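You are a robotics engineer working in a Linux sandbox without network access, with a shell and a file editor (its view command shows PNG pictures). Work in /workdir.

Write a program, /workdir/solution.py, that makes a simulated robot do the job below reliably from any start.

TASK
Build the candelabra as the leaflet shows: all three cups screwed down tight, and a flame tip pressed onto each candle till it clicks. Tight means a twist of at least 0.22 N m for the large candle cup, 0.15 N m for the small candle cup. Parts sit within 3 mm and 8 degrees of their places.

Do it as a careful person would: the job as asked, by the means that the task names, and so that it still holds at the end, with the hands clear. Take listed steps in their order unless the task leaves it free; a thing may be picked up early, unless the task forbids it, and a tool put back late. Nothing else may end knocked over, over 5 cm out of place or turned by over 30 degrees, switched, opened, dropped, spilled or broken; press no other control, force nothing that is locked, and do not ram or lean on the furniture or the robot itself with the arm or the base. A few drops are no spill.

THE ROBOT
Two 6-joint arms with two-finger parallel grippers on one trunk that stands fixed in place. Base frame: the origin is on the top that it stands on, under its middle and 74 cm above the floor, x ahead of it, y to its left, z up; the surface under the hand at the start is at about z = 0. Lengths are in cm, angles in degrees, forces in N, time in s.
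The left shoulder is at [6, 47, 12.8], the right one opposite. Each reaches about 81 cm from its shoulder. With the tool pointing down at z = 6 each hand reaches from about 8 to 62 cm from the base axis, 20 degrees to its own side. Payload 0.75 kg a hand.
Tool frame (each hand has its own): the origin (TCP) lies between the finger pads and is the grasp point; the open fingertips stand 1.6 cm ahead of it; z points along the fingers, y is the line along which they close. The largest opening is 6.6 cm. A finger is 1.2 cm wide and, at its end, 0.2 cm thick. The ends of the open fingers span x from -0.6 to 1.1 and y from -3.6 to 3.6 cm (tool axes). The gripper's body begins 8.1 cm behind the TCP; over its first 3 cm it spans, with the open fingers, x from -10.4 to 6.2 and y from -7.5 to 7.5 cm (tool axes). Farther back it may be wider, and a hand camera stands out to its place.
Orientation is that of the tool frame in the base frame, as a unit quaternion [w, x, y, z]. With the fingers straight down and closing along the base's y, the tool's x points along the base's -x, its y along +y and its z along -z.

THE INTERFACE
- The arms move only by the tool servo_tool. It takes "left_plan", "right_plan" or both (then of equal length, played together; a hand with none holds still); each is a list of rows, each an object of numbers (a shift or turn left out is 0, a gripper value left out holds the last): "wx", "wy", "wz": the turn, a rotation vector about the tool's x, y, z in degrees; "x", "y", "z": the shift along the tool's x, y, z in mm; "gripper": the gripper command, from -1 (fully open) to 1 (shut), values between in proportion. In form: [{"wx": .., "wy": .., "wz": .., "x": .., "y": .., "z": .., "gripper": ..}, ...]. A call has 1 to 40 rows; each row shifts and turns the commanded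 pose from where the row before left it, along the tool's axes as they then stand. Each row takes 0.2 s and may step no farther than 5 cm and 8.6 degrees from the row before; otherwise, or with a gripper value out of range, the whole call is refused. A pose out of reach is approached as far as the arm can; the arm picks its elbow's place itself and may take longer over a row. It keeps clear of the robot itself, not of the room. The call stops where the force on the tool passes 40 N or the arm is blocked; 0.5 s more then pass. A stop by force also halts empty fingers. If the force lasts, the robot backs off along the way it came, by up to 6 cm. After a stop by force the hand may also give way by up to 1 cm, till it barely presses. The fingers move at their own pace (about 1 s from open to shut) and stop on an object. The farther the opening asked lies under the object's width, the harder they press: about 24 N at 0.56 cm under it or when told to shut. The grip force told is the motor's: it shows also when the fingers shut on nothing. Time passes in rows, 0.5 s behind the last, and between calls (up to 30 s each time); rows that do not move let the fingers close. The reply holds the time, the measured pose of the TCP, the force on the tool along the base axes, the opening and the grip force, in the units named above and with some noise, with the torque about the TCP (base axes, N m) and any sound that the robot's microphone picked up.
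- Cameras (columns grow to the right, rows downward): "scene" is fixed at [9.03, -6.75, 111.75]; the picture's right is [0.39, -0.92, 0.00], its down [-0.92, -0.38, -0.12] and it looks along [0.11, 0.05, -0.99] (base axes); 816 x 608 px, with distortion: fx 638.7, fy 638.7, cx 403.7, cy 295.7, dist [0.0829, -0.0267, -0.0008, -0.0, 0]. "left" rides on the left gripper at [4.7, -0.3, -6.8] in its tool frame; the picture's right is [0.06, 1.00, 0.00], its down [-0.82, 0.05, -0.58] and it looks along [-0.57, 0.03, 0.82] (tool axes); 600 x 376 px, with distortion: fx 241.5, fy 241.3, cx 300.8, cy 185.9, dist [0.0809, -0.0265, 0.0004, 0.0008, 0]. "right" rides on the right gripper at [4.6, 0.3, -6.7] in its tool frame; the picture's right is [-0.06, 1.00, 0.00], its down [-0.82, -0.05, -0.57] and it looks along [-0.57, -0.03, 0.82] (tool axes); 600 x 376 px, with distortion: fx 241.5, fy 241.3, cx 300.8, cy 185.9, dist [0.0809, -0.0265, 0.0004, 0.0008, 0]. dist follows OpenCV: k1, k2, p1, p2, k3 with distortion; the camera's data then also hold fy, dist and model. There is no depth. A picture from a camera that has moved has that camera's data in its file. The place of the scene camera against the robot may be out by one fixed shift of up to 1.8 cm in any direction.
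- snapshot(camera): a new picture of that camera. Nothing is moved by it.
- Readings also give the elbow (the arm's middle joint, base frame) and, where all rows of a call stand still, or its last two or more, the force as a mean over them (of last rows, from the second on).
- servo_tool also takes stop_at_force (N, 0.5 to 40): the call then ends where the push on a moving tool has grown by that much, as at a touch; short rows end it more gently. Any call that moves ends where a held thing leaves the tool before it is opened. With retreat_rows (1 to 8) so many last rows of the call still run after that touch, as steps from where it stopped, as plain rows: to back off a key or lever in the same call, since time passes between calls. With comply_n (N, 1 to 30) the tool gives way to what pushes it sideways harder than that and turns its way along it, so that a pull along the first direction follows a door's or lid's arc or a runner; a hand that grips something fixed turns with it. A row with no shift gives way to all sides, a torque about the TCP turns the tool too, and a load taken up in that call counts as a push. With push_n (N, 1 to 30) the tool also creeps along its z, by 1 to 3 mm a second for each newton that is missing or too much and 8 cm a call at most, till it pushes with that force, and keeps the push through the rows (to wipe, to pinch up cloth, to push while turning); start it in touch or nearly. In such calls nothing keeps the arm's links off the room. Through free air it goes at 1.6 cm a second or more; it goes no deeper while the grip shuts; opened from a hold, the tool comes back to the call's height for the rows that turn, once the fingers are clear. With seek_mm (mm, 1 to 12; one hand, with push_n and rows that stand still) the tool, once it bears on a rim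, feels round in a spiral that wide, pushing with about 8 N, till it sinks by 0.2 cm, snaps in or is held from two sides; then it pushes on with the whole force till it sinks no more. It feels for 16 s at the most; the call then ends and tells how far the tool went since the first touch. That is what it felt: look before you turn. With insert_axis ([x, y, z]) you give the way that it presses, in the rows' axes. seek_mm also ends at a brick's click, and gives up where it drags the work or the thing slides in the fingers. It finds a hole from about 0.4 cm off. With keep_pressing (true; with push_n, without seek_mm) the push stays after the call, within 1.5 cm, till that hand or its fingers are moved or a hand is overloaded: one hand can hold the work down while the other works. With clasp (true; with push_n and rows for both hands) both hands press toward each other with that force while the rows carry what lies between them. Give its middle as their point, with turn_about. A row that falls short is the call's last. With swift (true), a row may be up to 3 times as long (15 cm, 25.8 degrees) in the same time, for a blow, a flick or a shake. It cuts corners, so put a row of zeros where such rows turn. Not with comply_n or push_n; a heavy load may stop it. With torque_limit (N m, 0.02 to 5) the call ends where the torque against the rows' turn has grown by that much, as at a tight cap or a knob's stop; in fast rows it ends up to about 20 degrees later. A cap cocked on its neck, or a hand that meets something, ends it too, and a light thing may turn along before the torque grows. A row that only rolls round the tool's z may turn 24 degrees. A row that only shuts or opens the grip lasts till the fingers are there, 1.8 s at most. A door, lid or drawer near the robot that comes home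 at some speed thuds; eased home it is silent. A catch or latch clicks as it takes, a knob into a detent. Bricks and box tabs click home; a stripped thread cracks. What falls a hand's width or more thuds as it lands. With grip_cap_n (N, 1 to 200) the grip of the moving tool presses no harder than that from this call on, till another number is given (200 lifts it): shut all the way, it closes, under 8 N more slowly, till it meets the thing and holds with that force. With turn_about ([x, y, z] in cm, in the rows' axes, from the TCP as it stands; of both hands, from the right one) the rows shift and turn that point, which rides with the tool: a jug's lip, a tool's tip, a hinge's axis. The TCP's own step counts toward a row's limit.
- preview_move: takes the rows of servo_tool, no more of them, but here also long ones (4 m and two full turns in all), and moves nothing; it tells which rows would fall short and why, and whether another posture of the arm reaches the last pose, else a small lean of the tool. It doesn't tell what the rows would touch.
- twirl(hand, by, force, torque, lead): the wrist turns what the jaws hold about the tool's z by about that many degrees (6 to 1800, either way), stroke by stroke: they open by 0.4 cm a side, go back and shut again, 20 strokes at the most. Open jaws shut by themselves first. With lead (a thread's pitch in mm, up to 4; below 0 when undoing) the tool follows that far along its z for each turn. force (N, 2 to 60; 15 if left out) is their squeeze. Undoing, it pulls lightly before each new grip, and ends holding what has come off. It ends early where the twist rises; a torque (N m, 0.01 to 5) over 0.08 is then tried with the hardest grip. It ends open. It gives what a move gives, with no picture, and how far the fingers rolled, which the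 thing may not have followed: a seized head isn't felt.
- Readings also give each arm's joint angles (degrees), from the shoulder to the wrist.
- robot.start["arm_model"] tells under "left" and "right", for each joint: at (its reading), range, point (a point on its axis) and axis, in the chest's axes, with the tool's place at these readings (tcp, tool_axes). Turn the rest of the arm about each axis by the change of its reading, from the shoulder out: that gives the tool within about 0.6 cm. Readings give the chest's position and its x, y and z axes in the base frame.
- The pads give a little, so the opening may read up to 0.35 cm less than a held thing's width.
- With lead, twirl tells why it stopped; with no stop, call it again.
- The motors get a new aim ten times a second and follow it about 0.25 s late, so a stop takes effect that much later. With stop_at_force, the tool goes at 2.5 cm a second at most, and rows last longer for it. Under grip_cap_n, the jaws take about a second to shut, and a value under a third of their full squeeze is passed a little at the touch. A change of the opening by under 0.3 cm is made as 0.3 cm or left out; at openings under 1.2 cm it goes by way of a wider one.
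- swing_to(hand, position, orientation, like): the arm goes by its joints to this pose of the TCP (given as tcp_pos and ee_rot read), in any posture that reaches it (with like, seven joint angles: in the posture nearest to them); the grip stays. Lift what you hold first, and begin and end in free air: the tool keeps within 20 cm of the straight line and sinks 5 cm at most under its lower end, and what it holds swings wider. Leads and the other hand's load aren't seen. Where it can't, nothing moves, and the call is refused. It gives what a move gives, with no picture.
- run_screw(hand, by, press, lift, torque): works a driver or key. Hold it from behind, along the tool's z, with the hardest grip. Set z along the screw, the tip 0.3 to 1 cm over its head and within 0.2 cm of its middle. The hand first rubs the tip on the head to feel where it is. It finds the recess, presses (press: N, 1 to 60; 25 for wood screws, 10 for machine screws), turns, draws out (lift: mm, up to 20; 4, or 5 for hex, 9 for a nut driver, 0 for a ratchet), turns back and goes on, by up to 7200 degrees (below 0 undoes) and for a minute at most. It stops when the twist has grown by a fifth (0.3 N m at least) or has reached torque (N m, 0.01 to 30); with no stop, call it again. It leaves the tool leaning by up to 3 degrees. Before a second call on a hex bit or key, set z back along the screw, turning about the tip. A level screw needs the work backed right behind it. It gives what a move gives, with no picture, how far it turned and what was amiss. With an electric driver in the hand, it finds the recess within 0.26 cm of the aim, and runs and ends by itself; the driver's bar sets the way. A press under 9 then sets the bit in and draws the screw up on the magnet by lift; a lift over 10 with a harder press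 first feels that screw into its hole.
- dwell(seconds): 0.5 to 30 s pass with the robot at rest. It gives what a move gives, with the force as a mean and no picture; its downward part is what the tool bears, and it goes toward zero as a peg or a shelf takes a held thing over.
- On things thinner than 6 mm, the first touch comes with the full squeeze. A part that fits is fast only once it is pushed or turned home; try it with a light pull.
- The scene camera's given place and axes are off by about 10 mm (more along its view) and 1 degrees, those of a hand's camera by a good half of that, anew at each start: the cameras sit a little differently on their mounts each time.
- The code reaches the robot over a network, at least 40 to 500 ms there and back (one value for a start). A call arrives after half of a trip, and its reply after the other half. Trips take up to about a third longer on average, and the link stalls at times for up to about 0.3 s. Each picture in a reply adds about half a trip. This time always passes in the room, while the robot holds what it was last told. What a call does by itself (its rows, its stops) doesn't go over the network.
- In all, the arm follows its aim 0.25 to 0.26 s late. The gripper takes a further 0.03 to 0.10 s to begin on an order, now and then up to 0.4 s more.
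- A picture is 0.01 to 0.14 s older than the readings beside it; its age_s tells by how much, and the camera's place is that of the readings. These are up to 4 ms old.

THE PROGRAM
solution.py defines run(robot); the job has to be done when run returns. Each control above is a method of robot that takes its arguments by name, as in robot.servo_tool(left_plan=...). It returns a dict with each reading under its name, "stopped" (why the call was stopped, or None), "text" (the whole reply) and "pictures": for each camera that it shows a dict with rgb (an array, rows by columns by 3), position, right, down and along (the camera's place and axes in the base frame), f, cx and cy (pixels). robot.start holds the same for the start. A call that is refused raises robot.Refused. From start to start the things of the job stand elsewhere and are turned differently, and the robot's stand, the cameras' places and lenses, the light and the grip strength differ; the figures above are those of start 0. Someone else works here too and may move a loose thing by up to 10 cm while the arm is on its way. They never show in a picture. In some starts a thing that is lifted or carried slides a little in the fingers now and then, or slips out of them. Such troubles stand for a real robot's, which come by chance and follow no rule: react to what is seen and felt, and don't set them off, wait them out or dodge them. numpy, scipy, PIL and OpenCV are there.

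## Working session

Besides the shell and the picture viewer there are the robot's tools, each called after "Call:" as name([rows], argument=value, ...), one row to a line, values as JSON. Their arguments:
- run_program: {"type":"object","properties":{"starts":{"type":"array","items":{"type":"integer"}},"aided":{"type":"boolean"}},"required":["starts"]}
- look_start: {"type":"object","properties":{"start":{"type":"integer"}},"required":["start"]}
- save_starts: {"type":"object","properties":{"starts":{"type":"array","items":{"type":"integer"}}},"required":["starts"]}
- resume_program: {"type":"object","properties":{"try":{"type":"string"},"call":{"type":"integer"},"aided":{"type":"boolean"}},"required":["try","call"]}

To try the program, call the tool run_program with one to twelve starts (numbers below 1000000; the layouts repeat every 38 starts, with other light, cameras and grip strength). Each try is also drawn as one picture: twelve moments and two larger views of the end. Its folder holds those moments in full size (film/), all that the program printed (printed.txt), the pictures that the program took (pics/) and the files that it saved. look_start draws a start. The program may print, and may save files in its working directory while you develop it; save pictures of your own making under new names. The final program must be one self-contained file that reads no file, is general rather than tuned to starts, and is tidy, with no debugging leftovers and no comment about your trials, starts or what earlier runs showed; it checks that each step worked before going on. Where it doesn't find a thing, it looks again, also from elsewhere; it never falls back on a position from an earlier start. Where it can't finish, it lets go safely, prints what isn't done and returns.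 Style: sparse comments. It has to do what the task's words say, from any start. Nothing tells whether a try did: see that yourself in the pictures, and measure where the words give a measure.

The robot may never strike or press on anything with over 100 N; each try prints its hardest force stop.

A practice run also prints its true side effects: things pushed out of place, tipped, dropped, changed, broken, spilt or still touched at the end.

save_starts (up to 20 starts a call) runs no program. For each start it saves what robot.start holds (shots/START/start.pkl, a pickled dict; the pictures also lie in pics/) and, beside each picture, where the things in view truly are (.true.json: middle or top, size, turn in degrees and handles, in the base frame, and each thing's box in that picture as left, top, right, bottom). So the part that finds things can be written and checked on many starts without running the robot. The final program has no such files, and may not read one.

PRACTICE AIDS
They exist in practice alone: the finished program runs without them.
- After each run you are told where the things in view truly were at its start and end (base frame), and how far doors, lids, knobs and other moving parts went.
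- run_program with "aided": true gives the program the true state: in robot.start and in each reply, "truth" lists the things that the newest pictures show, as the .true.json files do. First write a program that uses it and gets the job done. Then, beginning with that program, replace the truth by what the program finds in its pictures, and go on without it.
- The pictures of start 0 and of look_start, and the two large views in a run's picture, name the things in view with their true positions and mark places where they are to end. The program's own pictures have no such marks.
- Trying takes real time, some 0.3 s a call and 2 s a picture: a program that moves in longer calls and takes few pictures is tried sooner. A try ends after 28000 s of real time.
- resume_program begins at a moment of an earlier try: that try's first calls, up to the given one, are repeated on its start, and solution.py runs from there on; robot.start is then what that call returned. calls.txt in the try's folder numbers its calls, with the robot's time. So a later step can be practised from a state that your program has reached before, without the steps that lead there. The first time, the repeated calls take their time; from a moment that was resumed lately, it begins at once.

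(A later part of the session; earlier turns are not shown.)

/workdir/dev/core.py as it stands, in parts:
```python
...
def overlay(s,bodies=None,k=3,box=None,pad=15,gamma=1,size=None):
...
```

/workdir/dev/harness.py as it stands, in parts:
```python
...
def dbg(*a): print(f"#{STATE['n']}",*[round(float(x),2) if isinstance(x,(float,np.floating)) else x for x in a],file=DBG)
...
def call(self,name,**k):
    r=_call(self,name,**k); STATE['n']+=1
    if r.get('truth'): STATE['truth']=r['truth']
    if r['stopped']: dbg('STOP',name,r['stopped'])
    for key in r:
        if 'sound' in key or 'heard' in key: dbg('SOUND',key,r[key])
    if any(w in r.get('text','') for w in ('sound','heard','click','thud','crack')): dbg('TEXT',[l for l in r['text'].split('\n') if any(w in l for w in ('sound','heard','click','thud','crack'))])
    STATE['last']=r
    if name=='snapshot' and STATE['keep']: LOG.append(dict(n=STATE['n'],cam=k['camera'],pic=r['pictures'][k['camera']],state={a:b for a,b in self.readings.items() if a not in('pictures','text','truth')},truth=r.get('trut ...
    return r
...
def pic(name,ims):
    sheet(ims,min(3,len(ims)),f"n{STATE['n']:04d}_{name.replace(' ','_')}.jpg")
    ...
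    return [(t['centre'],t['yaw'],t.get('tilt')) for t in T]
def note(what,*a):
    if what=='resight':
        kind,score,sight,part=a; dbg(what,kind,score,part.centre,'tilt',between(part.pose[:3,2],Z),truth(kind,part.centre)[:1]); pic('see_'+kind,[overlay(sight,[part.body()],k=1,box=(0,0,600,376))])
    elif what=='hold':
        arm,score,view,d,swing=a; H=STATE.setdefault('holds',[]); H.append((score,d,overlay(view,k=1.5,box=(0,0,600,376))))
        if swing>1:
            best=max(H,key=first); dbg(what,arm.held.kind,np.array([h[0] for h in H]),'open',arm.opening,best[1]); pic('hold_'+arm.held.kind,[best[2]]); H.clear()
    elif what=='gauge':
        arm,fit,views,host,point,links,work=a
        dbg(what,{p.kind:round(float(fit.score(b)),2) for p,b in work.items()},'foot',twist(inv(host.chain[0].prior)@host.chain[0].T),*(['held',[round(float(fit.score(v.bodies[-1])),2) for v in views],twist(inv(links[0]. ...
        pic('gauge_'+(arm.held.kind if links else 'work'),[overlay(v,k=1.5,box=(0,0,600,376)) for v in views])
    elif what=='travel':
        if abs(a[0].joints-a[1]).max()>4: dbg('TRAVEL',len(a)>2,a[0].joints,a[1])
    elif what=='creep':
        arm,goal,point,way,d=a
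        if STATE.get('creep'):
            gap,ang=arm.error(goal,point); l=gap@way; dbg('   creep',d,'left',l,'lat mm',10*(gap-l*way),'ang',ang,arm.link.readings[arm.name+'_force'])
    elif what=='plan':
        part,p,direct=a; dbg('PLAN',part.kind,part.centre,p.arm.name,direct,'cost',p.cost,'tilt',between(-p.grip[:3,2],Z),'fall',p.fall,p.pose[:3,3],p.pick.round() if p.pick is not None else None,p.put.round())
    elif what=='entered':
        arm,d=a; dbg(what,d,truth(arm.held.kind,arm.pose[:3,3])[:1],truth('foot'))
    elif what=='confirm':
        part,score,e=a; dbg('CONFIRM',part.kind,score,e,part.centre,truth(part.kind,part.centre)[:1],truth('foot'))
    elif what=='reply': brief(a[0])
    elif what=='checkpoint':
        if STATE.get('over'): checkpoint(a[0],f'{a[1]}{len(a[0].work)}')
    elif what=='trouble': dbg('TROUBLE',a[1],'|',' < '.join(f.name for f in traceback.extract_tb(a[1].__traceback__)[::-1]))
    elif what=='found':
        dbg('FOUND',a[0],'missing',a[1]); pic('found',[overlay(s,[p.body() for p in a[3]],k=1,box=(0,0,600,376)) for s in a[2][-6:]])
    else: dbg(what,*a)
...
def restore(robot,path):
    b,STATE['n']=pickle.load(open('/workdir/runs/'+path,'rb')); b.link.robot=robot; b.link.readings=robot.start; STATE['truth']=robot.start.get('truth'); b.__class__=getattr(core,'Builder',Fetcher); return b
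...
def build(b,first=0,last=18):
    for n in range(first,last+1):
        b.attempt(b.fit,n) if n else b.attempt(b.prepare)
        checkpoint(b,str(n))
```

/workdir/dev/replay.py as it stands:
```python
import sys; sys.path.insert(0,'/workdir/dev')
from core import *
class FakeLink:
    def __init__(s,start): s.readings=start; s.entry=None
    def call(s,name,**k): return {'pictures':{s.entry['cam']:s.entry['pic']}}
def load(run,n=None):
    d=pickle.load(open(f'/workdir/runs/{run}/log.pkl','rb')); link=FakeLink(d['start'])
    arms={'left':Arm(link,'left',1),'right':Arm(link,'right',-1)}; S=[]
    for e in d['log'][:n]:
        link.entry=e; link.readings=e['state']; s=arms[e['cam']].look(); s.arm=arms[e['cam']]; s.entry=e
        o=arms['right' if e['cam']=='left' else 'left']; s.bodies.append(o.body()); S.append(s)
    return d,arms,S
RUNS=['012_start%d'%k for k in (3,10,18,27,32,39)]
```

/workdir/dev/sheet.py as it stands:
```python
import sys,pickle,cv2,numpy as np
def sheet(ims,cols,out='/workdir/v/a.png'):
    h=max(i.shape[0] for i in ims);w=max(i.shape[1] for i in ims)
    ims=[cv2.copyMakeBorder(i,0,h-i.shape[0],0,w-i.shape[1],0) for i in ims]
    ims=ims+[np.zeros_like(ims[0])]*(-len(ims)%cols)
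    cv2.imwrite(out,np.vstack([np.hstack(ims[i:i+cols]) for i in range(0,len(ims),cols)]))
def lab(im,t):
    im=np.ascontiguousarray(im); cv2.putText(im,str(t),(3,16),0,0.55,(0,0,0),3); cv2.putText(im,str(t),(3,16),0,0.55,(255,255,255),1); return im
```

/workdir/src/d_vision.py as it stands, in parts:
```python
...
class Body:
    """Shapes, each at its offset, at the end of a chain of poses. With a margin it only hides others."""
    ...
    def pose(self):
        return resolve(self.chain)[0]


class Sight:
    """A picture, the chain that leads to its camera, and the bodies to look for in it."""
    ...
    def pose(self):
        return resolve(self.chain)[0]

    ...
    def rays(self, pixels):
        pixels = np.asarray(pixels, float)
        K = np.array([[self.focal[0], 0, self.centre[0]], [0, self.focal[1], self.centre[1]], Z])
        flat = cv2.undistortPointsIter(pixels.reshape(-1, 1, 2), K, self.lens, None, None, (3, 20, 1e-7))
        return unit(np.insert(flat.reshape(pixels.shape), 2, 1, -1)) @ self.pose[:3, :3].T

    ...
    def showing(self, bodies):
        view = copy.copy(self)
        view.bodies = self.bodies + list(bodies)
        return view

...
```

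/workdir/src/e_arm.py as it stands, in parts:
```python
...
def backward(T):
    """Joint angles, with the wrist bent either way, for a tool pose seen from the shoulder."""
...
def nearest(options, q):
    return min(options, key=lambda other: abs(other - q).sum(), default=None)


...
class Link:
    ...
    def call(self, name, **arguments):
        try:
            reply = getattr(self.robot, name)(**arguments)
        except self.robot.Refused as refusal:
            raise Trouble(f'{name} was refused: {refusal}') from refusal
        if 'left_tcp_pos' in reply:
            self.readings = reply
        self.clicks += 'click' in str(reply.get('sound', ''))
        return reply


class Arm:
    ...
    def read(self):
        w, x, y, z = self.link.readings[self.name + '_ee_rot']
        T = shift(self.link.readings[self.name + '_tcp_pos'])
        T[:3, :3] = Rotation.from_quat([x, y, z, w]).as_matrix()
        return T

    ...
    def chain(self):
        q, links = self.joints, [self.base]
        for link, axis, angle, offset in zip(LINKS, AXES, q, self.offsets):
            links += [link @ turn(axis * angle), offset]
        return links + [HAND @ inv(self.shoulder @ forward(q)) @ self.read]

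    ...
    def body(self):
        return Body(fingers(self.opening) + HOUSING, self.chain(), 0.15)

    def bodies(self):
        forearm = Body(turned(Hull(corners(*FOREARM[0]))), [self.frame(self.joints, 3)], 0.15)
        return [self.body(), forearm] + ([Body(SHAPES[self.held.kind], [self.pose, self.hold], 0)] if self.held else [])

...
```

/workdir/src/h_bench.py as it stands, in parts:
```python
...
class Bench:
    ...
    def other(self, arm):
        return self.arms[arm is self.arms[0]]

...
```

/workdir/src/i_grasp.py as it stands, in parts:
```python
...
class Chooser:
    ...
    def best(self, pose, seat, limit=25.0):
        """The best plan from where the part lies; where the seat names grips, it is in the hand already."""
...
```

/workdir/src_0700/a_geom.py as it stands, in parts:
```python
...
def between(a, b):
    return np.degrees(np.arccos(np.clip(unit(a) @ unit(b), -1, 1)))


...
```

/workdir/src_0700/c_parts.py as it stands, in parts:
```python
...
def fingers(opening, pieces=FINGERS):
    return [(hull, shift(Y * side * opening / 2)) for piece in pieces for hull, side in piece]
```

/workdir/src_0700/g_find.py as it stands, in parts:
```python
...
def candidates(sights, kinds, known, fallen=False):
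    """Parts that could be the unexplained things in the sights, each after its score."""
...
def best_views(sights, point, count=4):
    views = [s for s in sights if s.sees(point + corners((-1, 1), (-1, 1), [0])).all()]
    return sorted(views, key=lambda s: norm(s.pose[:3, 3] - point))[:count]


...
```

View /workdir/v/a.png

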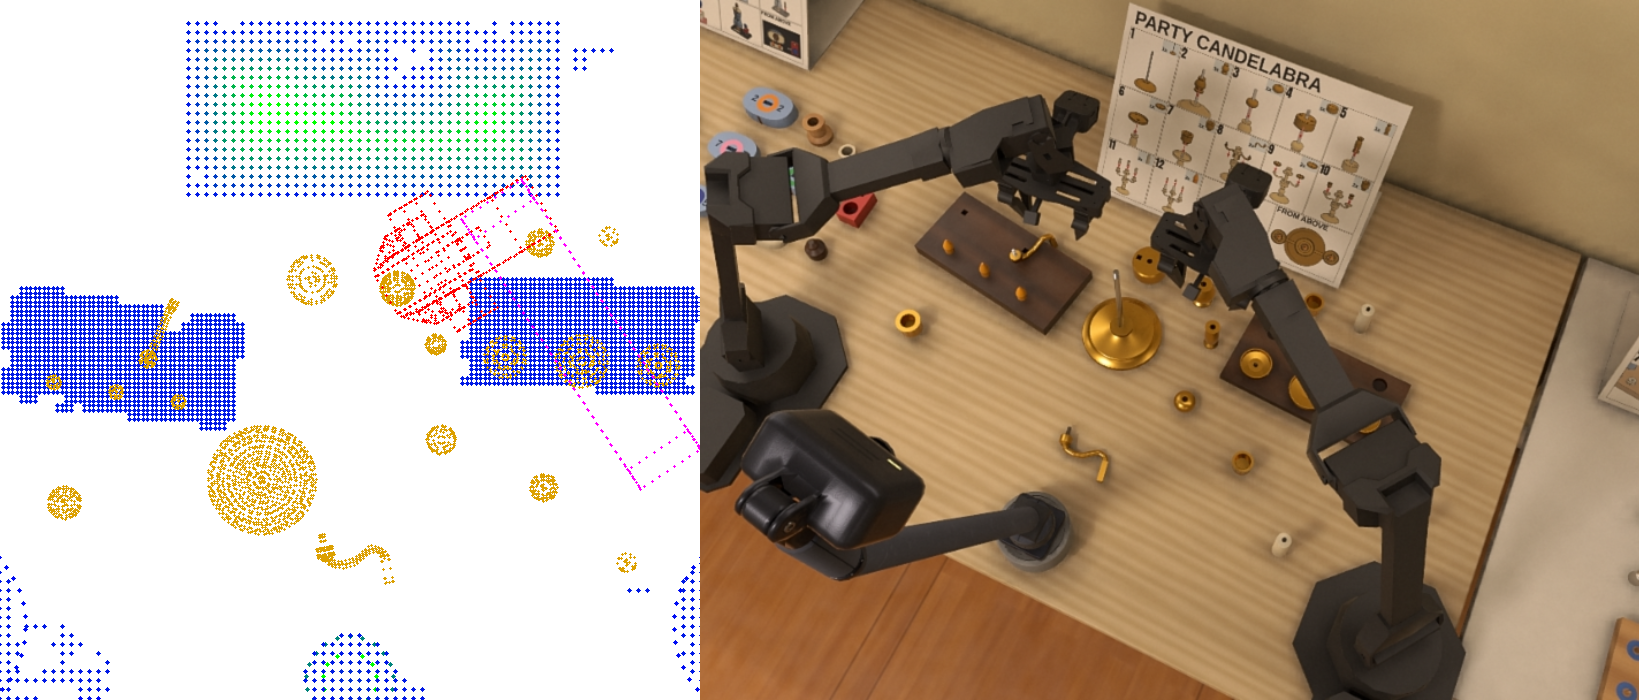

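View /workdir/v/b.png

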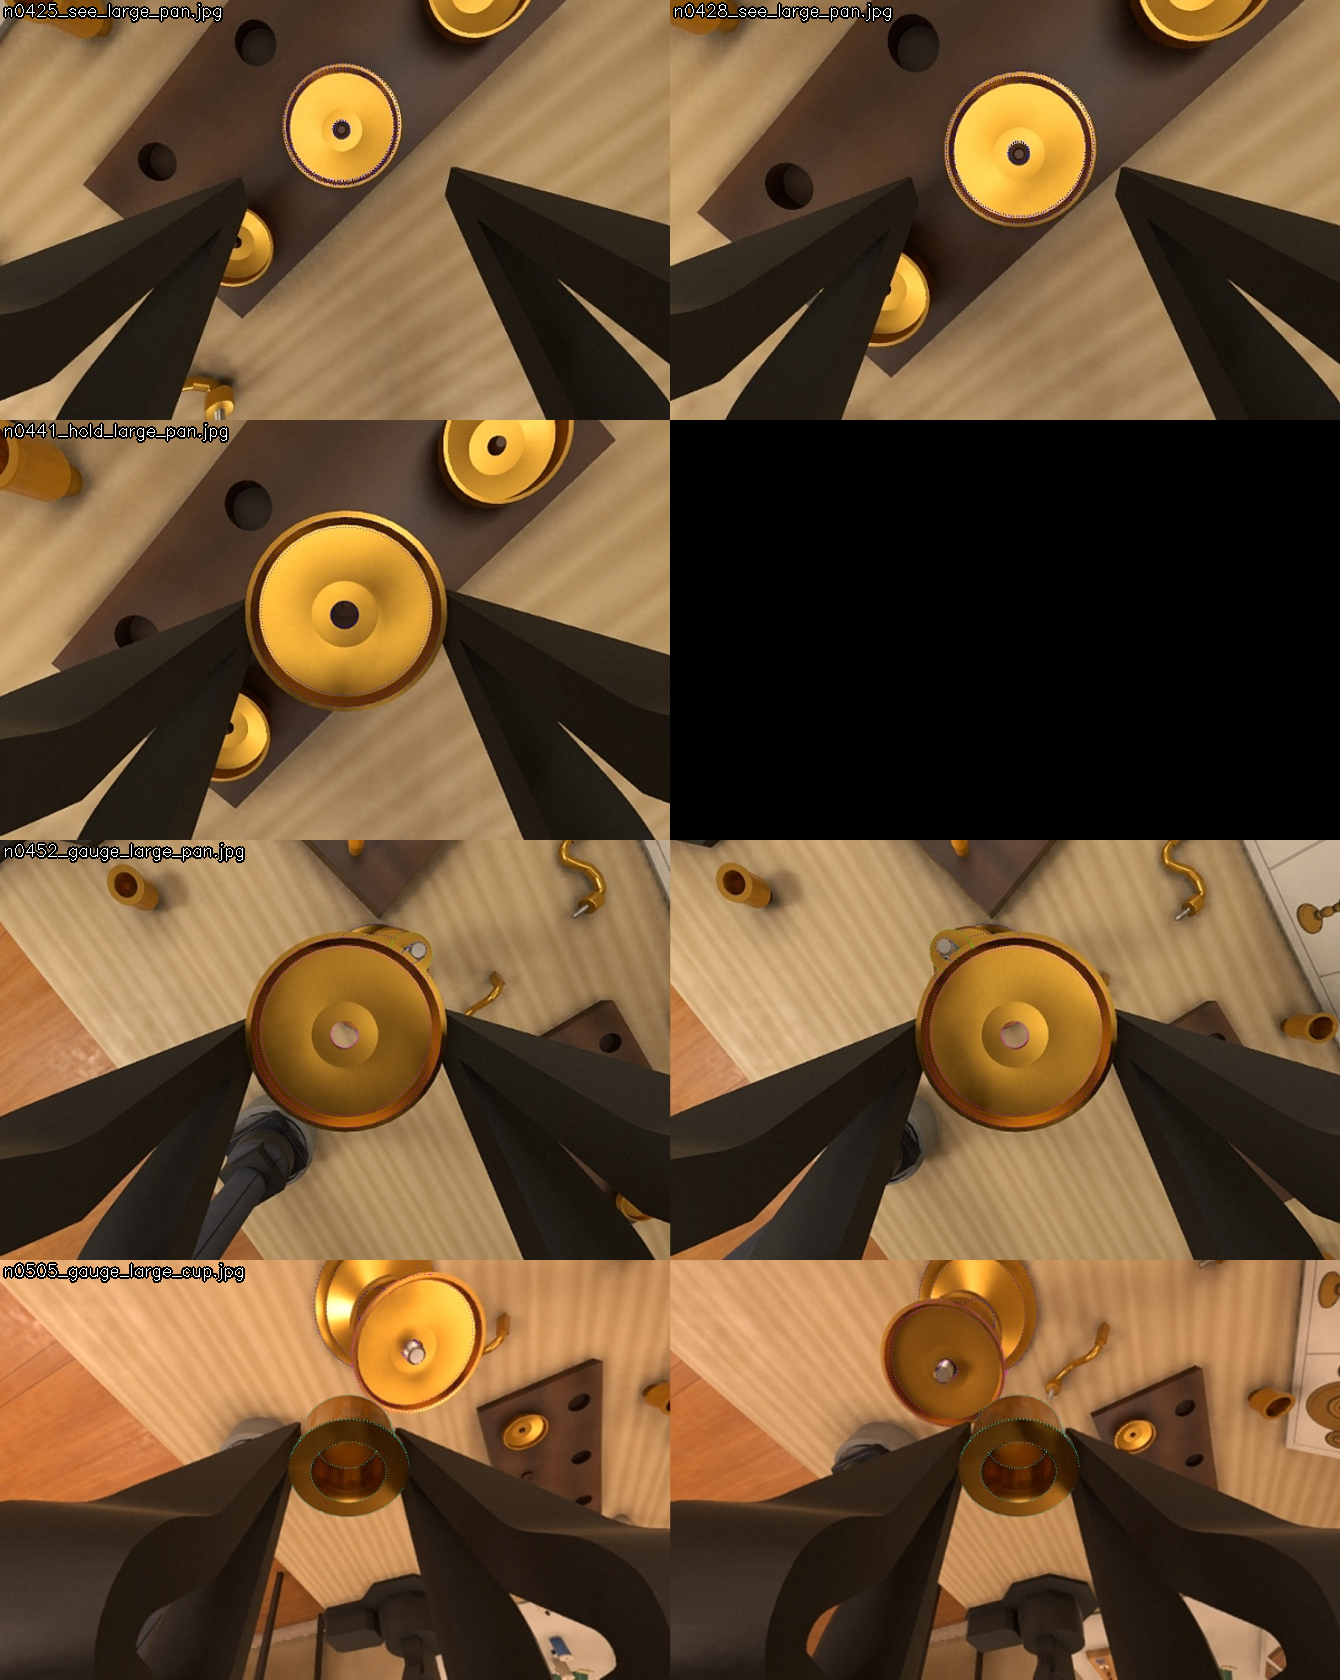

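```bash
cd /workdir/dev; cat prof.py; cat t21.py | head -40; cat > t27.py <<'EOF'
from core import *
import sys
def load(run):
    D=pickle.load(open(f'/workdir/runs/{run}/log.pkl','rb')); b,n=pickle.load(open(f'/workdir/runs/{run}/ck_survey.pkl','rb')); S=[]
    for e in D['log']:
        b.link.readings=e['state']; a=b.arms[e['cam']=='right']; hand=a.chain()+[Var(np.eye(4),.08,.15)]
        s=Sight(e['pic'],hand+[a.mount],[Body(fingers(a.opening),hand,.06)]); s.arm=a; s.hand=hand; s.bodies+=b.other(a).bodies()[:2]; S.append(s)
    return b,S
if __name__=='__main__':
  for run in ('033_start27','033_start2','033_start14'):
    b,S=load(run); sift=cv2.SIFT_create(); F=[sift.detectAndCompute(cv2.resize(s.rgb,None,fx=2,fy=2),None) for s in S]; P=[]
    for i,j in itertools.combinations(range(len(S)),2):
        for m,n in cv2.BFMatcher().knnMatch(F[i][1],F[j][1],2):
            if m.distance<.7*n.distance:
                r1=S[i].rays((np.array(F[i][0][m.queryIdx].pt)-.5)/2); r2=S[j].rays((np.array(F[j][0][m.trainIdx].pt)-.5)/2); e1,e2=S[i].pose[:3,3],S[j].pose[:3,3]
                t=np.linalg.lstsq(np.c_[r1,-r2],e2-e1,rcond=None)[0]; p,q=e1+r1*t[0],e2+r2*t[1]
                if between(r1,r2)>8 and norm(p-q)<.3 and t.min()>5 and 48<p[0]<80 and abs(p[1])<22 and p[2]>1: P.append(p)
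    P=np.array(P); r=optimize.least_squares(lambda v:v[0]+v[1]*P[:,2]+v[2]*P[:,1]-P[:,0],[55,.3,0],loss='cauchy',f_scale=.3); ok=abs(r.fun)<.6
    f=b.fixed[(b.fixed[:,0]>48)&(abs(b.fixed[:,1])<15)]
    print(run,len(P),ok.sum(),r.x,P[ok].min(0),P[ok].max(0),'map front',np.sort(f[:,0])[20])
EOF
python t27.py
```

```text
from core import *
import core
def refine(SS,kinds,reaches=(3,2,2,1.5,1.5,1.5),step=.15,fix={}):
    """joint fit of all chain vars and the profile vertices of the named kinds (dev only)"""
    lat=[(k,i) for k in kinds for i,(s,_) in enumerate(SHAPES[k]) if isinstance(s,Lathe)]
    P0={ki:SHAPES[ki[0]][ki[1]][0].profile.copy() for ki in lat}
    for reach in reaches:
        f=Fit(SS,()); col={}; N=f.size
        for ki in lat: col[ki]=N; N+=P0[ki].size
        bias={}
        blocks=[]
        for S,b in f.pairs:
            k=[k for k in kinds if SHAPES[k] is b.shapes]
            for i,(sh,off) in enumerate(b.shapes):
                one=Body([(sh,off)],b.chain); E=S.outline(one,[o if o is not b else Body([x for x in b.shapes if x[0] is not sh],b.chain) for o in S.bodies])
                if not len(E): continue
                T=b.pose; P,px,n,G=S.trace(T,E); o,tr=S.measure(px,n,reach,E[:,10:]); tr=tr*np.maximum(E[:,9],.4)
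                J=np.zeros((len(E),N+1)); J[:,:f.size]=f.lever(b.chain,P,G)-f.lever(S.chain,P,G); J[:,N]=E[:,9]
                if k and (k[0],i) in col:
                    Q=apply(inv(off),E[:,:3]); rz=np.column_stack([np.hypot(Q[:,0],Q[:,1]),Q[:,2]]); A,B=sh.profile,sh.next
                    u=(((rz[:,None]-A)*(B-A)).sum(2)/((B-A)**2).sum(1)).clip(0,1); d=norm(A+(B-A)*u[...,None]-rz[:,None],axis=2); j=d.argmin(1); r=np.arange(len(j)); u=u[r,j]
                    Gl=G@(T@off)[:3,:3]; g=np.column_stack([(Gl[:,:2]*unit(Q[:,:2])).sum(1),Gl[:,2]]); c=col[k[0],i]
                    for a in (0,1):
                        J[r,c+2*j+a]+=g[:,a]*(1-u); J[r,c+2*((j+1)%len(A))+a]+=g[:,a]*u
                used=np.flatnonzero(J.any(0)); blocks.append((J[:,used],used,o,tr))
        st=np.r_[f.stiffness,np.zeros(N+1-f.size)]; pull=np.zeros(N+1); pull[:f.size]=-np.concatenate([twist(inv(v.prior)@v.T) for v in f.columns])*f.stiffness; st[N]=1
        for ki,c in col.items():
            p=SHAPES[ki[0]][ki[1]][0].profile; w=np.full(p.shape,step**-2*4.); w[P0[ki]==0]=1e9
            for z in fix.get(ki[0],()): w[:,1][P0[ki][:,1]==z]=1e9
            # keep level faces level and upright faces upright
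            st[c:c+p.size]=w.ravel(); pull[c:c+p.size]=(w*(P0[ki]-p)).ravel()
        C=np.zeros((N+1,N+1))
        for ki,c in col.items():
            p=P0[ki]
            for j in range(len(p)):
                j2=(j+1)%len(p)
                for a in(0,1):
                    if p[j,a]==p[j2,a]:
                        ix=[c+2*j+a,c+2*j2+a]; C[np.ix_(ix,ix)]+=1e7*np.array([[1,-1],[-1,1]])
        d=np.zeros(N+1)
        for it in range(4):
            H=np.diag(st)+C; g=pull.copy()
            for J,used,o,tr in blocks:
                w=tr/(1+((o-J@d[used])/(.3*reach))**2)/(.6*reach)**2; H[np.ix_(used,used)]+=J.T@(J*w[:,None]); g[used]+=J.T@(w*o)
            d=np.linalg.solve(H,g)
        for v,k in f.columns.items(): v.T=v.T@motion(d[k:k+6])
        for ki,c in col.items():
            sh,off=SHAPES[ki[0]][ki[1]]; p=(sh.profile+d[c:c+sh.profile.size].reshape(-1,2)).round(4); p[P0[ki]==0]=0; SHAPES[ki[0]][ki[1]]=(Lathe(p,sh.tone),off)
    sd=np.sqrt(np.diag(np.linalg.inv(H))); print('edge bias px',d[N].round(2))
    for ki,c in col.items():
        p=SHAPES[ki[0]][ki[1]][0].profile; s=sd[c:c+p.size].reshape(-1,2)
        print(ki,' '.join('(%.2f%s,%.2f%s)'%(a[0],'?'*int(b[0]>.03),a[1],'?'*int(b[1]>.03)) for a,b in zip(p,s)))
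from replay import *
def cached(run):
    f=f'/tmp/cal_{run}.pkl'
    if not os.path.exists(f):
        d,arms,S=load(run,22); parts=calibrate(list(arms.values()),S); H=clutter(S,parts)
        pickle.dump(([(p.kind,p.pose) for p in parts],H,[[v.T for v in a.calibration()] for a in arms.values()]),open(f,'wb'))
    P,H,C=pickle.load(open(f,'rb')); d=pickle.load(open(f'/workdir/runs/{run}/log.pkl','rb'))
    class R: start=d['start']
    b=Bench(R); b.parts=[Part(*p) for p in P]; [p.ground() for p in b.parts]; b.heights=H; b.fixed=np.vstack([STAND,(GRID+Z*H[:,None])[H>0]])
    for a,c in zip(b.arms,C):
        for v,T in zip(a.calibration(),c): v.T=T; v.spread=np.zeros(6)
        a.adopt_calibration()
    return b
def desc(p):
    if p is None: return '-'
    T=p.pose@p.grip
    return f"{p.arm.name[0]} c{p.cost:.1f} t{between(-p.grip[:3,2],Z):.0f} r{int(p.grip[2,0]>0.01)} f{p.fall:.0f}"
if __name__=='__main__':
  for run in sys.argv[1:] or RUNS:
    b=cached(run); foot=b.parts[0]; F=shift((22,-8,0)); t0=time.time(); print(run)
    def seat(T,*a,**k): return Seat([T@s for s in SPINS],*a,**k)
    steps=[('foot',seat(F)),('vase',seat(F@shift(3*Z),16.7,5)),('bead',seat(F@shift(7.8*Z),11.9,5)),('hub',Seat([F@shift(9.8*Z)@turn(Z*a) for a in(-15,0,15,165,180,195)],9.9,4)),
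      ('upper column',seat(F@shift(12.55*Z),7.15)),('large pan',seat(F@shift(18.15*Z),1.55)),('large cup',seat(F@shift(18.7*Z),1,tilts=(0,)))]
    A=[F@turn(Z*a)@shift((SOCKET,0,10.5)) for a in (0,180)]
    steps+=[('arm',Seat(A,2)),('arm',Seat(A,2))]
    for kind,z,lead,k in (('small pan',5.18,1.45,{}),('small cup',5.6,1,dict(tilts=(0,))),('candle',7.1,1.9,{}),('flame',13.2,.6,{})):
        steps+=[(kind,seat(T@shift((STUD,0,z)),lead,**k)) for T in A]
        if kind in('candle','flame'): steps.append((kind,seat(F@shift(Z*(18.53+z-5.6)),lead)))
    done=[]
    for kind,st in steps[:9]:
        part=[p for p in b.parts if p.kind==kind and p not in done][0]; t0=time.time()
        pl=[Chooser(a,kind,b.obstacles(part)).best(part.pose,st) for a in b.arms]
        (kind=='arm' and print(part.pose[2],apply(part.pose,GRIPS['arm'].point)));print('  ',kind,part.centre.round(0),[desc(p) for p in pl],round(time.time()-t0,1))
        pl=[p for p in pl if p]; T=min(pl,key=lambda p:p.cost).pose if pl else st.poses[0]
        if kind=='hub': T=F@shift(9.8*Z)
        if kind=='arm': st2=steps[8][1]; st2.poses=[a for a in A if a is not T]
        part.lay(T); done.append(part)
033_start27 884 810 [53.39  0.58 -0.  ] [ 53.58 -21.34   1.06] [68.78 19.71 26.42] map front 54.0
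033_start2 739 715 [50.8   0.58 -0.01] [ 51.17 -21.24   1.03] [65.69  4.41 25.02] map front 53.0
033_start14 1045 999 [48.04  0.59  0.01] [ 48.86 -21.61   1.05] [63.53 19.24 26.42] map front 49.0
```

```bash
cd /workdir; df -h . | tail -1; python - <<'EOF'
def sub(f,a,b,n=1):
    s=open(f).read(); assert a in s,(f,a); open(f,'w').write(s.replace(a,b,n))
sub('src/e_arm.py',"reply.get('sound', '')","reply.get('heard', '')")
sub('dev/harness.py',"'ang',ang,arm.link.readings[arm.name+'_force'])","'ang',ang,arm.link.readings[arm.name+'_force'],'lead',(nearest(backward(inv(arm.shoulder)@arm.aim),arm.joints)-arm.joints).round(1))")
sub('dev/harness.py',"    if any(w in r.get('text','') for w in ('sound','heard','click','thud','crack')): dbg('TEXT',[l for l in r['text'].split('\\n') if any(w in l for w in ('sound','heard','click','thud','crack'))])\n","")
sub('dev/harness.py',"def note(what,*a):\n",'''def dump(tag,views):
    if any(k in tag for k in STATE.get('dump',())):
        with open(f"v{STATE['n']:04d}_{tag.replace(' ','_')}.pkl",'wb') as f: Packer(f).dump(views)
def note(what,*a):
''')
sub('dev/harness.py',"kind,score,sight,part=a; ","kind,score,sight,part=a; dump('see_'+kind,[sight.showing([part.body()])]); ")
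sub('dev/harness.py',"H.append((score,d,overlay(view,k=1.5,box=(0,0,600,376))))","H.append((score,d,overlay(view,k=1.5,box=(0,0,600,376)),view))")
sub('dev/harness.py',"pic('hold_'+arm.held.kind,[best[2]]);","pic('hold_'+arm.held.kind,[best[2]]); dump('hold_'+arm.held.kind,[best[3]]);")
sub('dev/harness.py',"        pic('gauge_'+","        dump('gauge_'+(arm.held.kind if links else 'work'),views); pic('gauge_'+")
open('dev/core.py','a').write('''
class Packer(pickle.Pickler):
    def persistent_id(self,o):
        if isinstance(o,Arm): return ('arm',o.name,None if o.table is None else tuple(o.table))
        if isinstance(o,list):
            for k,v in SHAPES.items():
                if v is o: return ('shape',k)
        if isinstance(o,np.ndarray) and o.ndim==3 and o.shape[0]>300:
            return ('img',cv2.imencode('.png',o)[1].tobytes()) if o.dtype==np.uint8 else ('none',)
class Unpacker(pickle.Unpickler):
    def persistent_load(self,p):
        if p[0]=='arm': return type('A',(),dict(name=p[1],table=np.array(p[2])))
        if p[0]=='shape': return SHAPES[p[1]]
        if p[0]=='img': return cv2.imdecode(np.frombuffer(p[1],np.uint8),1)
def views(pattern):
    out=[]
    for f in sorted(glob.glob('/workdir/runs/'+pattern)):
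        V=Unpacker(open(f,'rb')).load()
        for v in V: v.smooth=cv2.GaussianBlur(v.rgb.astype(np.float32),(0,0),.6); v.file=f
        out.append(V)
    return out
''')
EOF
cat > solution.py <<'EOF'
import sys; sys.path.insert(0,'/workdir/dev')
from harness import *
def run(robot):
    try:
        STATE.update(keep=False,creep=True); b=restore(robot,'033_start27/ck_0.pkl')
        build(b,1,2)
    except Exception: dbg(traceback.format_exc()); print('failed')
EOF
sed -n 84,88p runs/033_start27/calls.txt
cd dev; python - <<'EOF'
from t27 import *
b,S=load('033_start2')
hub=[p for p in b.parts if p.kind=='hub'][0]; known=[p for p in b.parts if p is not hub]
for fallen in (False,True):
    for sc,p in candidates(S,['hub'],known,fallen): print(fallen,round(sc,2),p.centre,p.pose[2,2])
print([(p.kind,round(p.pose[2,2],2)) for p in b.parts])
V=best_views(S,hub.centre); sheet([overlay(s,[hub.body()],size=400) for s in V],4)
EOF
```

```text
/dev/vda        252G  2.9G   79G   4% /
84 174.8 s servo_tool
85 175.1 s snapshot
86 176.6 s dwell
87 185.3 s servo_tool
88 190.1 s servo_tool
False 0.24 [ 54.38 -30.38   3.41] 0.999999997259252
False 0.12 [ 56.06 -30.62   1.38] 0.9999999568909739
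False 0.72 [10.61 22.78  1.37] 0.9999997844254636
False 0.01 [ 56.82 -34.79   1.38] 0.9999999748907351
True 0.27 [ 53.56 -30.47   4.97] 0.20472442743512814
True 0.36 [ 53.59 -30.47   4.94] -0.20564604698374267
True 0.28 [ 53.65 -30.63   4.85] 0.2440189717762483
True 0.26 [11.02 22.96  1.73] 0.1865334424797459
True 0.12 [ 54.81 -34.18   2.83] -0.23176193597813174
True 0.19 [ 54.99 -33.57   2.52] -0.2471422149043834
True 0.07 [ 55.62 -34.44   2.93] -0.016008738880720293
[('foot', np.float64(1.0)), ('bead', np.float64(1.0)), ('flame', np.float64(1.0)), ('large cup', np.float64(1.0)), ('upper column', np.float64(1.0)), ('candle', np.float64(1.0)), ('flame', np.float64(1.0)), ('small cup', np.float64(1.0)), ('candle', np.float64(1.0)), ('small pan', np.float64(1.0)), ('small cup', np.float64(1.0)), ('arm', np.float64(0.02)), ('arm', np.float64(-0.02)), ('candle', np.float64(1.0)), ('vase', np.float64(1.0)), ('small pan', np.float64(1.0)), ('flame', np.float64(1.0)), ('large pan', np.float64(1.0)), ('hub', np.float64(-1.0))]
```

Call:
resume_program(try="033_start27", call=86, aided=true)

```text
start 27: the program ran to its end; ended at 342 s after 112 calls; force stops 0; side effects: none; picture: runs/034_start27/film.png
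truly, at the start (base frame, cm): candelabra foot middle [32.2, 2.9, 9.9], turned -180.0 degrees; vase column middle [42.8, -5.6, 2.4], turned -126.0 degrees; column bead middle [26.0, -10.3, 1.0], turned -140.0 degrees; arm hub middle [43.8, 3.8, 1.4], turned -88.0 degrees; upper column middle [36.6, -9.8, 2.8], turned -129.0 degrees; large drip pan middle [34.5, -26.0, 2.6], turned -94.0 degrees; candle arm middle [38.1, 20.7, 3.1], turned 155.0 degrees; small drip pan middle [34.0, -34.5, 2.6], turned -94.0 degrees; candle arm middle [12.9, -0.5, 0.7], turned 101.0 degrees; small drip pan middle [35.1, -17.5, 2.6], turned -94.0 degrees; battery candle middle [12.2, -30.7, 3.4], turned -13.0 degrees; battery candle middle [48.3, -29.1, 3.4], turned 99.0 degrees; large candle cup middle [19.4, 31.4, 1.7], turned -49.0 degrees; small candle cup middle [20.6, -21.6, 1.7], turned -122.0 degrees; small candle cup middle [47.7, -21.5, 1.7], turned 149.0 degrees; flame tip middle [32.8, 32.5, 3.7], turned -100.0 degrees
truly, at the end (base frame, cm): candelabra foot middle [21.6, 9.6, 9.9], turned -178.0 degrees; vase column middle [21.6, 9.7, 5.4], turned -120.0 degrees; column bead middle [21.5, 9.7, 8.8], turned -10.0 degrees; arm hub middle [43.8, 3.8, 1.4], turned -88.0 degrees; upper column middle [36.6, -9.8, 2.8], turned -129.0 degrees; large drip pan middle [34.5, -26.0, 2.6], turned -94.0 degrees; candle arm middle [38.1, 20.7, 3.1], turned 155.0 degrees; small drip pan middle [34.0, -34.5, 2.6], turned -94.0 degrees; candle arm middle [12.9, -0.5, 0.7], turned 101.0 degrees; small drip pan middle [35.1, -17.5, 2.6], turned -94.0 degrees; battery candle middle [22.1, -45.1, 3.4], turned -40.0 degrees; battery candle middle [12.2, -30.7, 3.4], turned -13.0 degrees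; battery candle middle [48.3, -29.1, 3.4], turned 99.0 degrees; large candle cup middle [19.4, 31.4, 1.7], turned -49.0 degrees; small candle cup middle [47.7, -21.5, 1.7], turned 149.0 degrees; flame tip middle [32.8, 32.5, 3.7], turned -100.0 degrees
```

```bash
cd /workdir; cut -c1-200 runs/034_start27/debug.txt | awk 'NR<16 || /entered/,/down/ || /entered/' | head -90; sed -n '/entered/,/down/p' runs/034_start27/debug.txt | cut -c1-180
```

```text
#86 PLAN vase [43.49 -5.26  2.4 ] right True cost 4.5 tilt 45.0 fall 3.0 [22.2   9.78  3.  ] [  33.   47.   65.   47.   76. -106.] [ 64.  32.  86.  51.  39. -78.]
#89 resight vase 0.91 [43.47 -5.33  2.4 ] tilt 0.07 [([42.8, -5.6, 2.4], -126.0, 0)]
#91    creep 4.5 left 4.06 lat mm [-4.42  6.06  7.1 ] ang [ 0.77 -0.33 -8.34] [14.4, 7.0, -2.7] lead [ 0.4 -2.5  0.4  0.5 -0.2 -0.3]
#92    creep 3 left 3.07 lat mm [1.07 1.54 1.18] ang [ 0.27  0.35 -5.72] [13.2, 7.0, -4.9] lead [ 0.3 -2.3  0.2  0.3 -0.2  0.7]
#93 resight vase 0.74 [43.42 -5.37  2.4 ] tilt 0.12 [([42.8, -5.6, 2.4], -126.0, 0)]
#94    creep 2 left 2.12 lat mm [-0.   -0.32 -0.32] ang [ 0.75  0.39 -9.47] [12.5, 6.8, -3.7] lead [ 0.3 -2.3  0.5  0.7 -0.3  0.3]
#95    creep 1.2 left 1.37 lat mm [0.53 0.34 0.28] ang [ 0.58  0.31 -5.28] [12.6, 6.2, -4.4] lead [ 0.2 -2.   0.3  0.9 -0.2  0.1]
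#96    creep 0.6 left 0.8 lat mm [ 1.04 -0.87 -0.99] ang [ 0.12  0.05 -3.3 ] [8.8, 5.5, -2.1] lead [ 0.4 -2.   0.3  0.5 -0.5  0.2]
#97    creep 0.2 left 0.45 lat mm [ 1.1  -0.93 -1.06] ang [ 0.24  0.11 -2.38] [8.4, 4.7, -2.7] lead [ 0.4 -1.6  0.2  0.7 -0.4 -0. ]
#98    creep 0 left 0.27 lat mm [ 0.16 -1.67 -1.69] ang [ 0.23  0.63 -1.54] [7.2, 4.8, -1.9] lead [ 0.2 -1.3  0.2  0.9 -0.2 -0.2]
#99    creep 0 left 0.17 lat mm [ 0.76 -1.84 -1.93] ang [-0.05  0.08 -1.13] [6.3, 4.7, -0.4] lead [ 0.1 -1.4  0.3  0.6 -0.3 -0.4]
#99 reached 0.17 (array([ 0.05, -0.06, -0.32]), array([-0.05,  0.08, -1.13]))
#101    creep 3.7 left 4.01 lat mm [ 0.1  -0.01  0.  ] ang [0. 0. 0.] [5.3, 3.3, -1.1] lead [ 0.1 -1.7 -0.1  0.2  0.2  0.2]
#102    creep 3.3 left 4.0 lat mm [2.72 1.33 0.  ] ang [ 0.43 -0.75 -0.43] [0.0, 0.6, -4.8] lead [ 0.1 -2.2 -0.4  0.2 -0.1  0.3]
#103    creep 2.7 left 3.16 lat mm [1.65 1.12 0.  ] ang [ 0.33 -0.67 -0.22] [1.2, 1.7, -6.4] lead [ 0.1 -2.3 -0.8  0.3 -0.1  0.5]
#104    creep 1.5 left 1.78 lat mm [ 0.84 -0.57  0.  ] ang [ 0.14 -0.77 -0.25] [-0.7, -0.4, -7.5] lead [ 0.1 -2.3 -0.9  0.  -0.1  0.5]
#105    creep 0 left 0.15 lat mm [-0.83 -0.67  0.  ] ang [ 0.14 -0.3  -0.15] [-0.4, -0.5, -7.6] lead [ 0.1 -2.2 -1.1  0.2  0.2  0.6]
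#106 hold vase [0.7  0.67 0.56] open 3.71 [ 0.14 -0.    0.08  0.08 -0.13 -0.07]
#109 hold vase [0.75 0.72 0.45] open 3.71 [ 0.01 -0.    0.   -0.02  0.18  0.02]
#115 gauge {'foot': 0.88} foot [-0.08 -0.13  0.14 -0.01 -0.02 -0.  ] held [0.59, 0.57] [-0.02 -0.    0.07 -0.08  1.15  0.11] doubt [0.59 0.7  0.27]
#120    creep 2.15 left 2.01 lat mm [ 1.28 -0.8   0.  ] ang [ 0.12 -4.5  -2.03] [2.0, 4.4, 0.2] lead [ 0.3 -1.6 -0.   0.4 -0.4 -0.1]
#121    creep 1.8 left 1.3 lat mm [-1.08 -0.86 -0.  ] ang [ 0.38 -3.94 -1.7 ] [8.5, 15.8, 3.5] lead [ 0.5 -2.1 -0.  -0.  -0.3  0. ]
#122    creep 1.5 left 1.41 lat mm [ 0.47 -0.73  0.  ] ang [ 0.19 -2.79 -1.57] [9.0, 14.7, 1.4] lead [ 0.4 -2.2  0.1  0.1 -0.4  0.2]
#123    creep 1.2 left 1.35 lat mm [ 0.12  0.8  -0.  ] ang [ 0.24 -2.24 -1.33] [7.5, 15.3, 3.6] lead [ 0.5 -2.2  0.4  0.2 -0.9 -0. ]
#124    creep 0.95 left 0.9 lat mm [-0.12  0.04 -0.  ] ang [ 0.08 -1.64 -0.9 ] [8.3, 15.1, 2.5] lead [ 0.4 -2.2  0.2  0.4 -0.4 -0.1]
#125    creep 0.7 left 0.76 lat mm [ 0.11  0.34 -0.  ] ang [-0.02 -0.99 -0.79] [7.9, 15.0, 3.3] lead [ 0.3 -2.2  0.3  0.4 -0.5 -0. ]
#126    creep 0.45 left 0.4 lat mm [-0.14  0.96 -0.  ] ang [ 0.16 -0.89 -0.5 ] [7.9, 15.5, 1.6] lead [ 0.5 -2.3  0.2  0.3 -0.7 -0. ]
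#127    creep 0.2 left 0.25 lat mm [1.04 0.95 0.  ] ang [ 0.15 -0.13 -0.43] [7.5, 11.9, 0.9] lead [ 0.3 -2.   0.1  0.4 -0.7  0.1]
#128    creep -0.05 left 0.03 lat mm [-0.29  1.49 -0.  ] ang [-0.07  0.07  0.12] [6.6, 14.3, 2.3] lead [ 0.4 -1.9 -0.2  0.3 -0.5  0. ]
#129    creep -0.3 left -0.01 lat mm [-0.06  0.09 -0.  ] ang [-0.23  0.81 -0.02] [6.9, 13.8, 0.9] lead [ 0.3 -1.8  0.2  0.5 -0.6 -0. ]
#130    creep -0.55 left -0.29 lat mm [-0.05  0.12 -0.  ] ang [-0.06  0.89  0.27] [7.4, 14.1, 1.4] lead [ 0.4 -2.   0.3  0.4 -0.8  0. ]
#131    creep -0.8 left -0.65 lat mm [-0.28 -0.33  0.  ] ang [0.05 1.51 0.53] [8.1, 13.6, 1.2] lead [ 0.3 -2.1  0.4  0.6 -0.7 -0.1]
#131 entered 0.65 [([21.5, 9.6, 21.5], -119.0, 2)] [([21.6, 9.6, 9.9], -178.0, 0)]
#186 entered 0.5 [([21.6, 9.6, 20.2], -13.0, 1)] [([21.6, 9.6, 9.9], -178.0, 0)]
#131 entered 0.65 [([21.5, 9.6, 21.5], -119.0, 2)] [([21.6, 9.6, 9.9], -178.0, 0)]
#132    creep 15.45 left 15.59 lat mm [0.59 0.4  0.  ] ang [0.21 1.19 0.22] [6.7, 14.4, 2.0] lead [ 0.1 -2.   0.5  1.2 -0.6 -0.7]
#133    creep 14.75 left 15.12 lat mm [0.31 0.19 0.  ] ang [-0.32  0.96  0.1 ] [5.6, 12.0, 2.6] lead [ 0.1 -1.7  0.5  1.1 -0.5 -0.4]
#134    creep 14.05 left 14.54 lat mm [ 0.23  0.25 -0.  ] ang [-0.59  0.34  0.52] [5.3, 12.9, 2.0] lead [-0.  -1.3  0.2  0.7  0.1 -0.6]
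#135    creep 13.35 left 14.25 lat mm [ 0.21 -0.03  0.  ] ang [-0.95  0.66  0.17] [3.5, 8.5, 3.1] lead [ 0.  -1.   0.5  0.8 -0.  -0.5]
#135 down 14.25
#186 entered 0.5 [([21.6, 9.6, 20.2], -13.0, 1)] [([21.6, 9.6, 9.9], -178.0, 0)]
#187    creep 10.8 left 11.0 lat mm [ 0.48  0.1  -0.  ] ang [-0.62  1.08  0.39] [4.4, 11.2, 3.0] lead [ 0.3 -2.   0.8  0.4 -0.6  0.2]
#188    creep 10.1 left 10.53 lat mm [ 0.56  0.55 -0.  ] ang [-0.86  0.63  0.35] [1.6, 9.4, 3.5] lead [ 0.1 -1.8  0.8  0.4 -0.5  0.1]
#189    creep 9.4 left 10.23 lat mm [ 0.67  0.85 -0.  ] ang [-0.79  0.28  0.17] [-2.1, -6.0, -0.4] lead [ 0.2 -1.4  1.2  0.1 -1.   0.2]
#189 down 10.23
```

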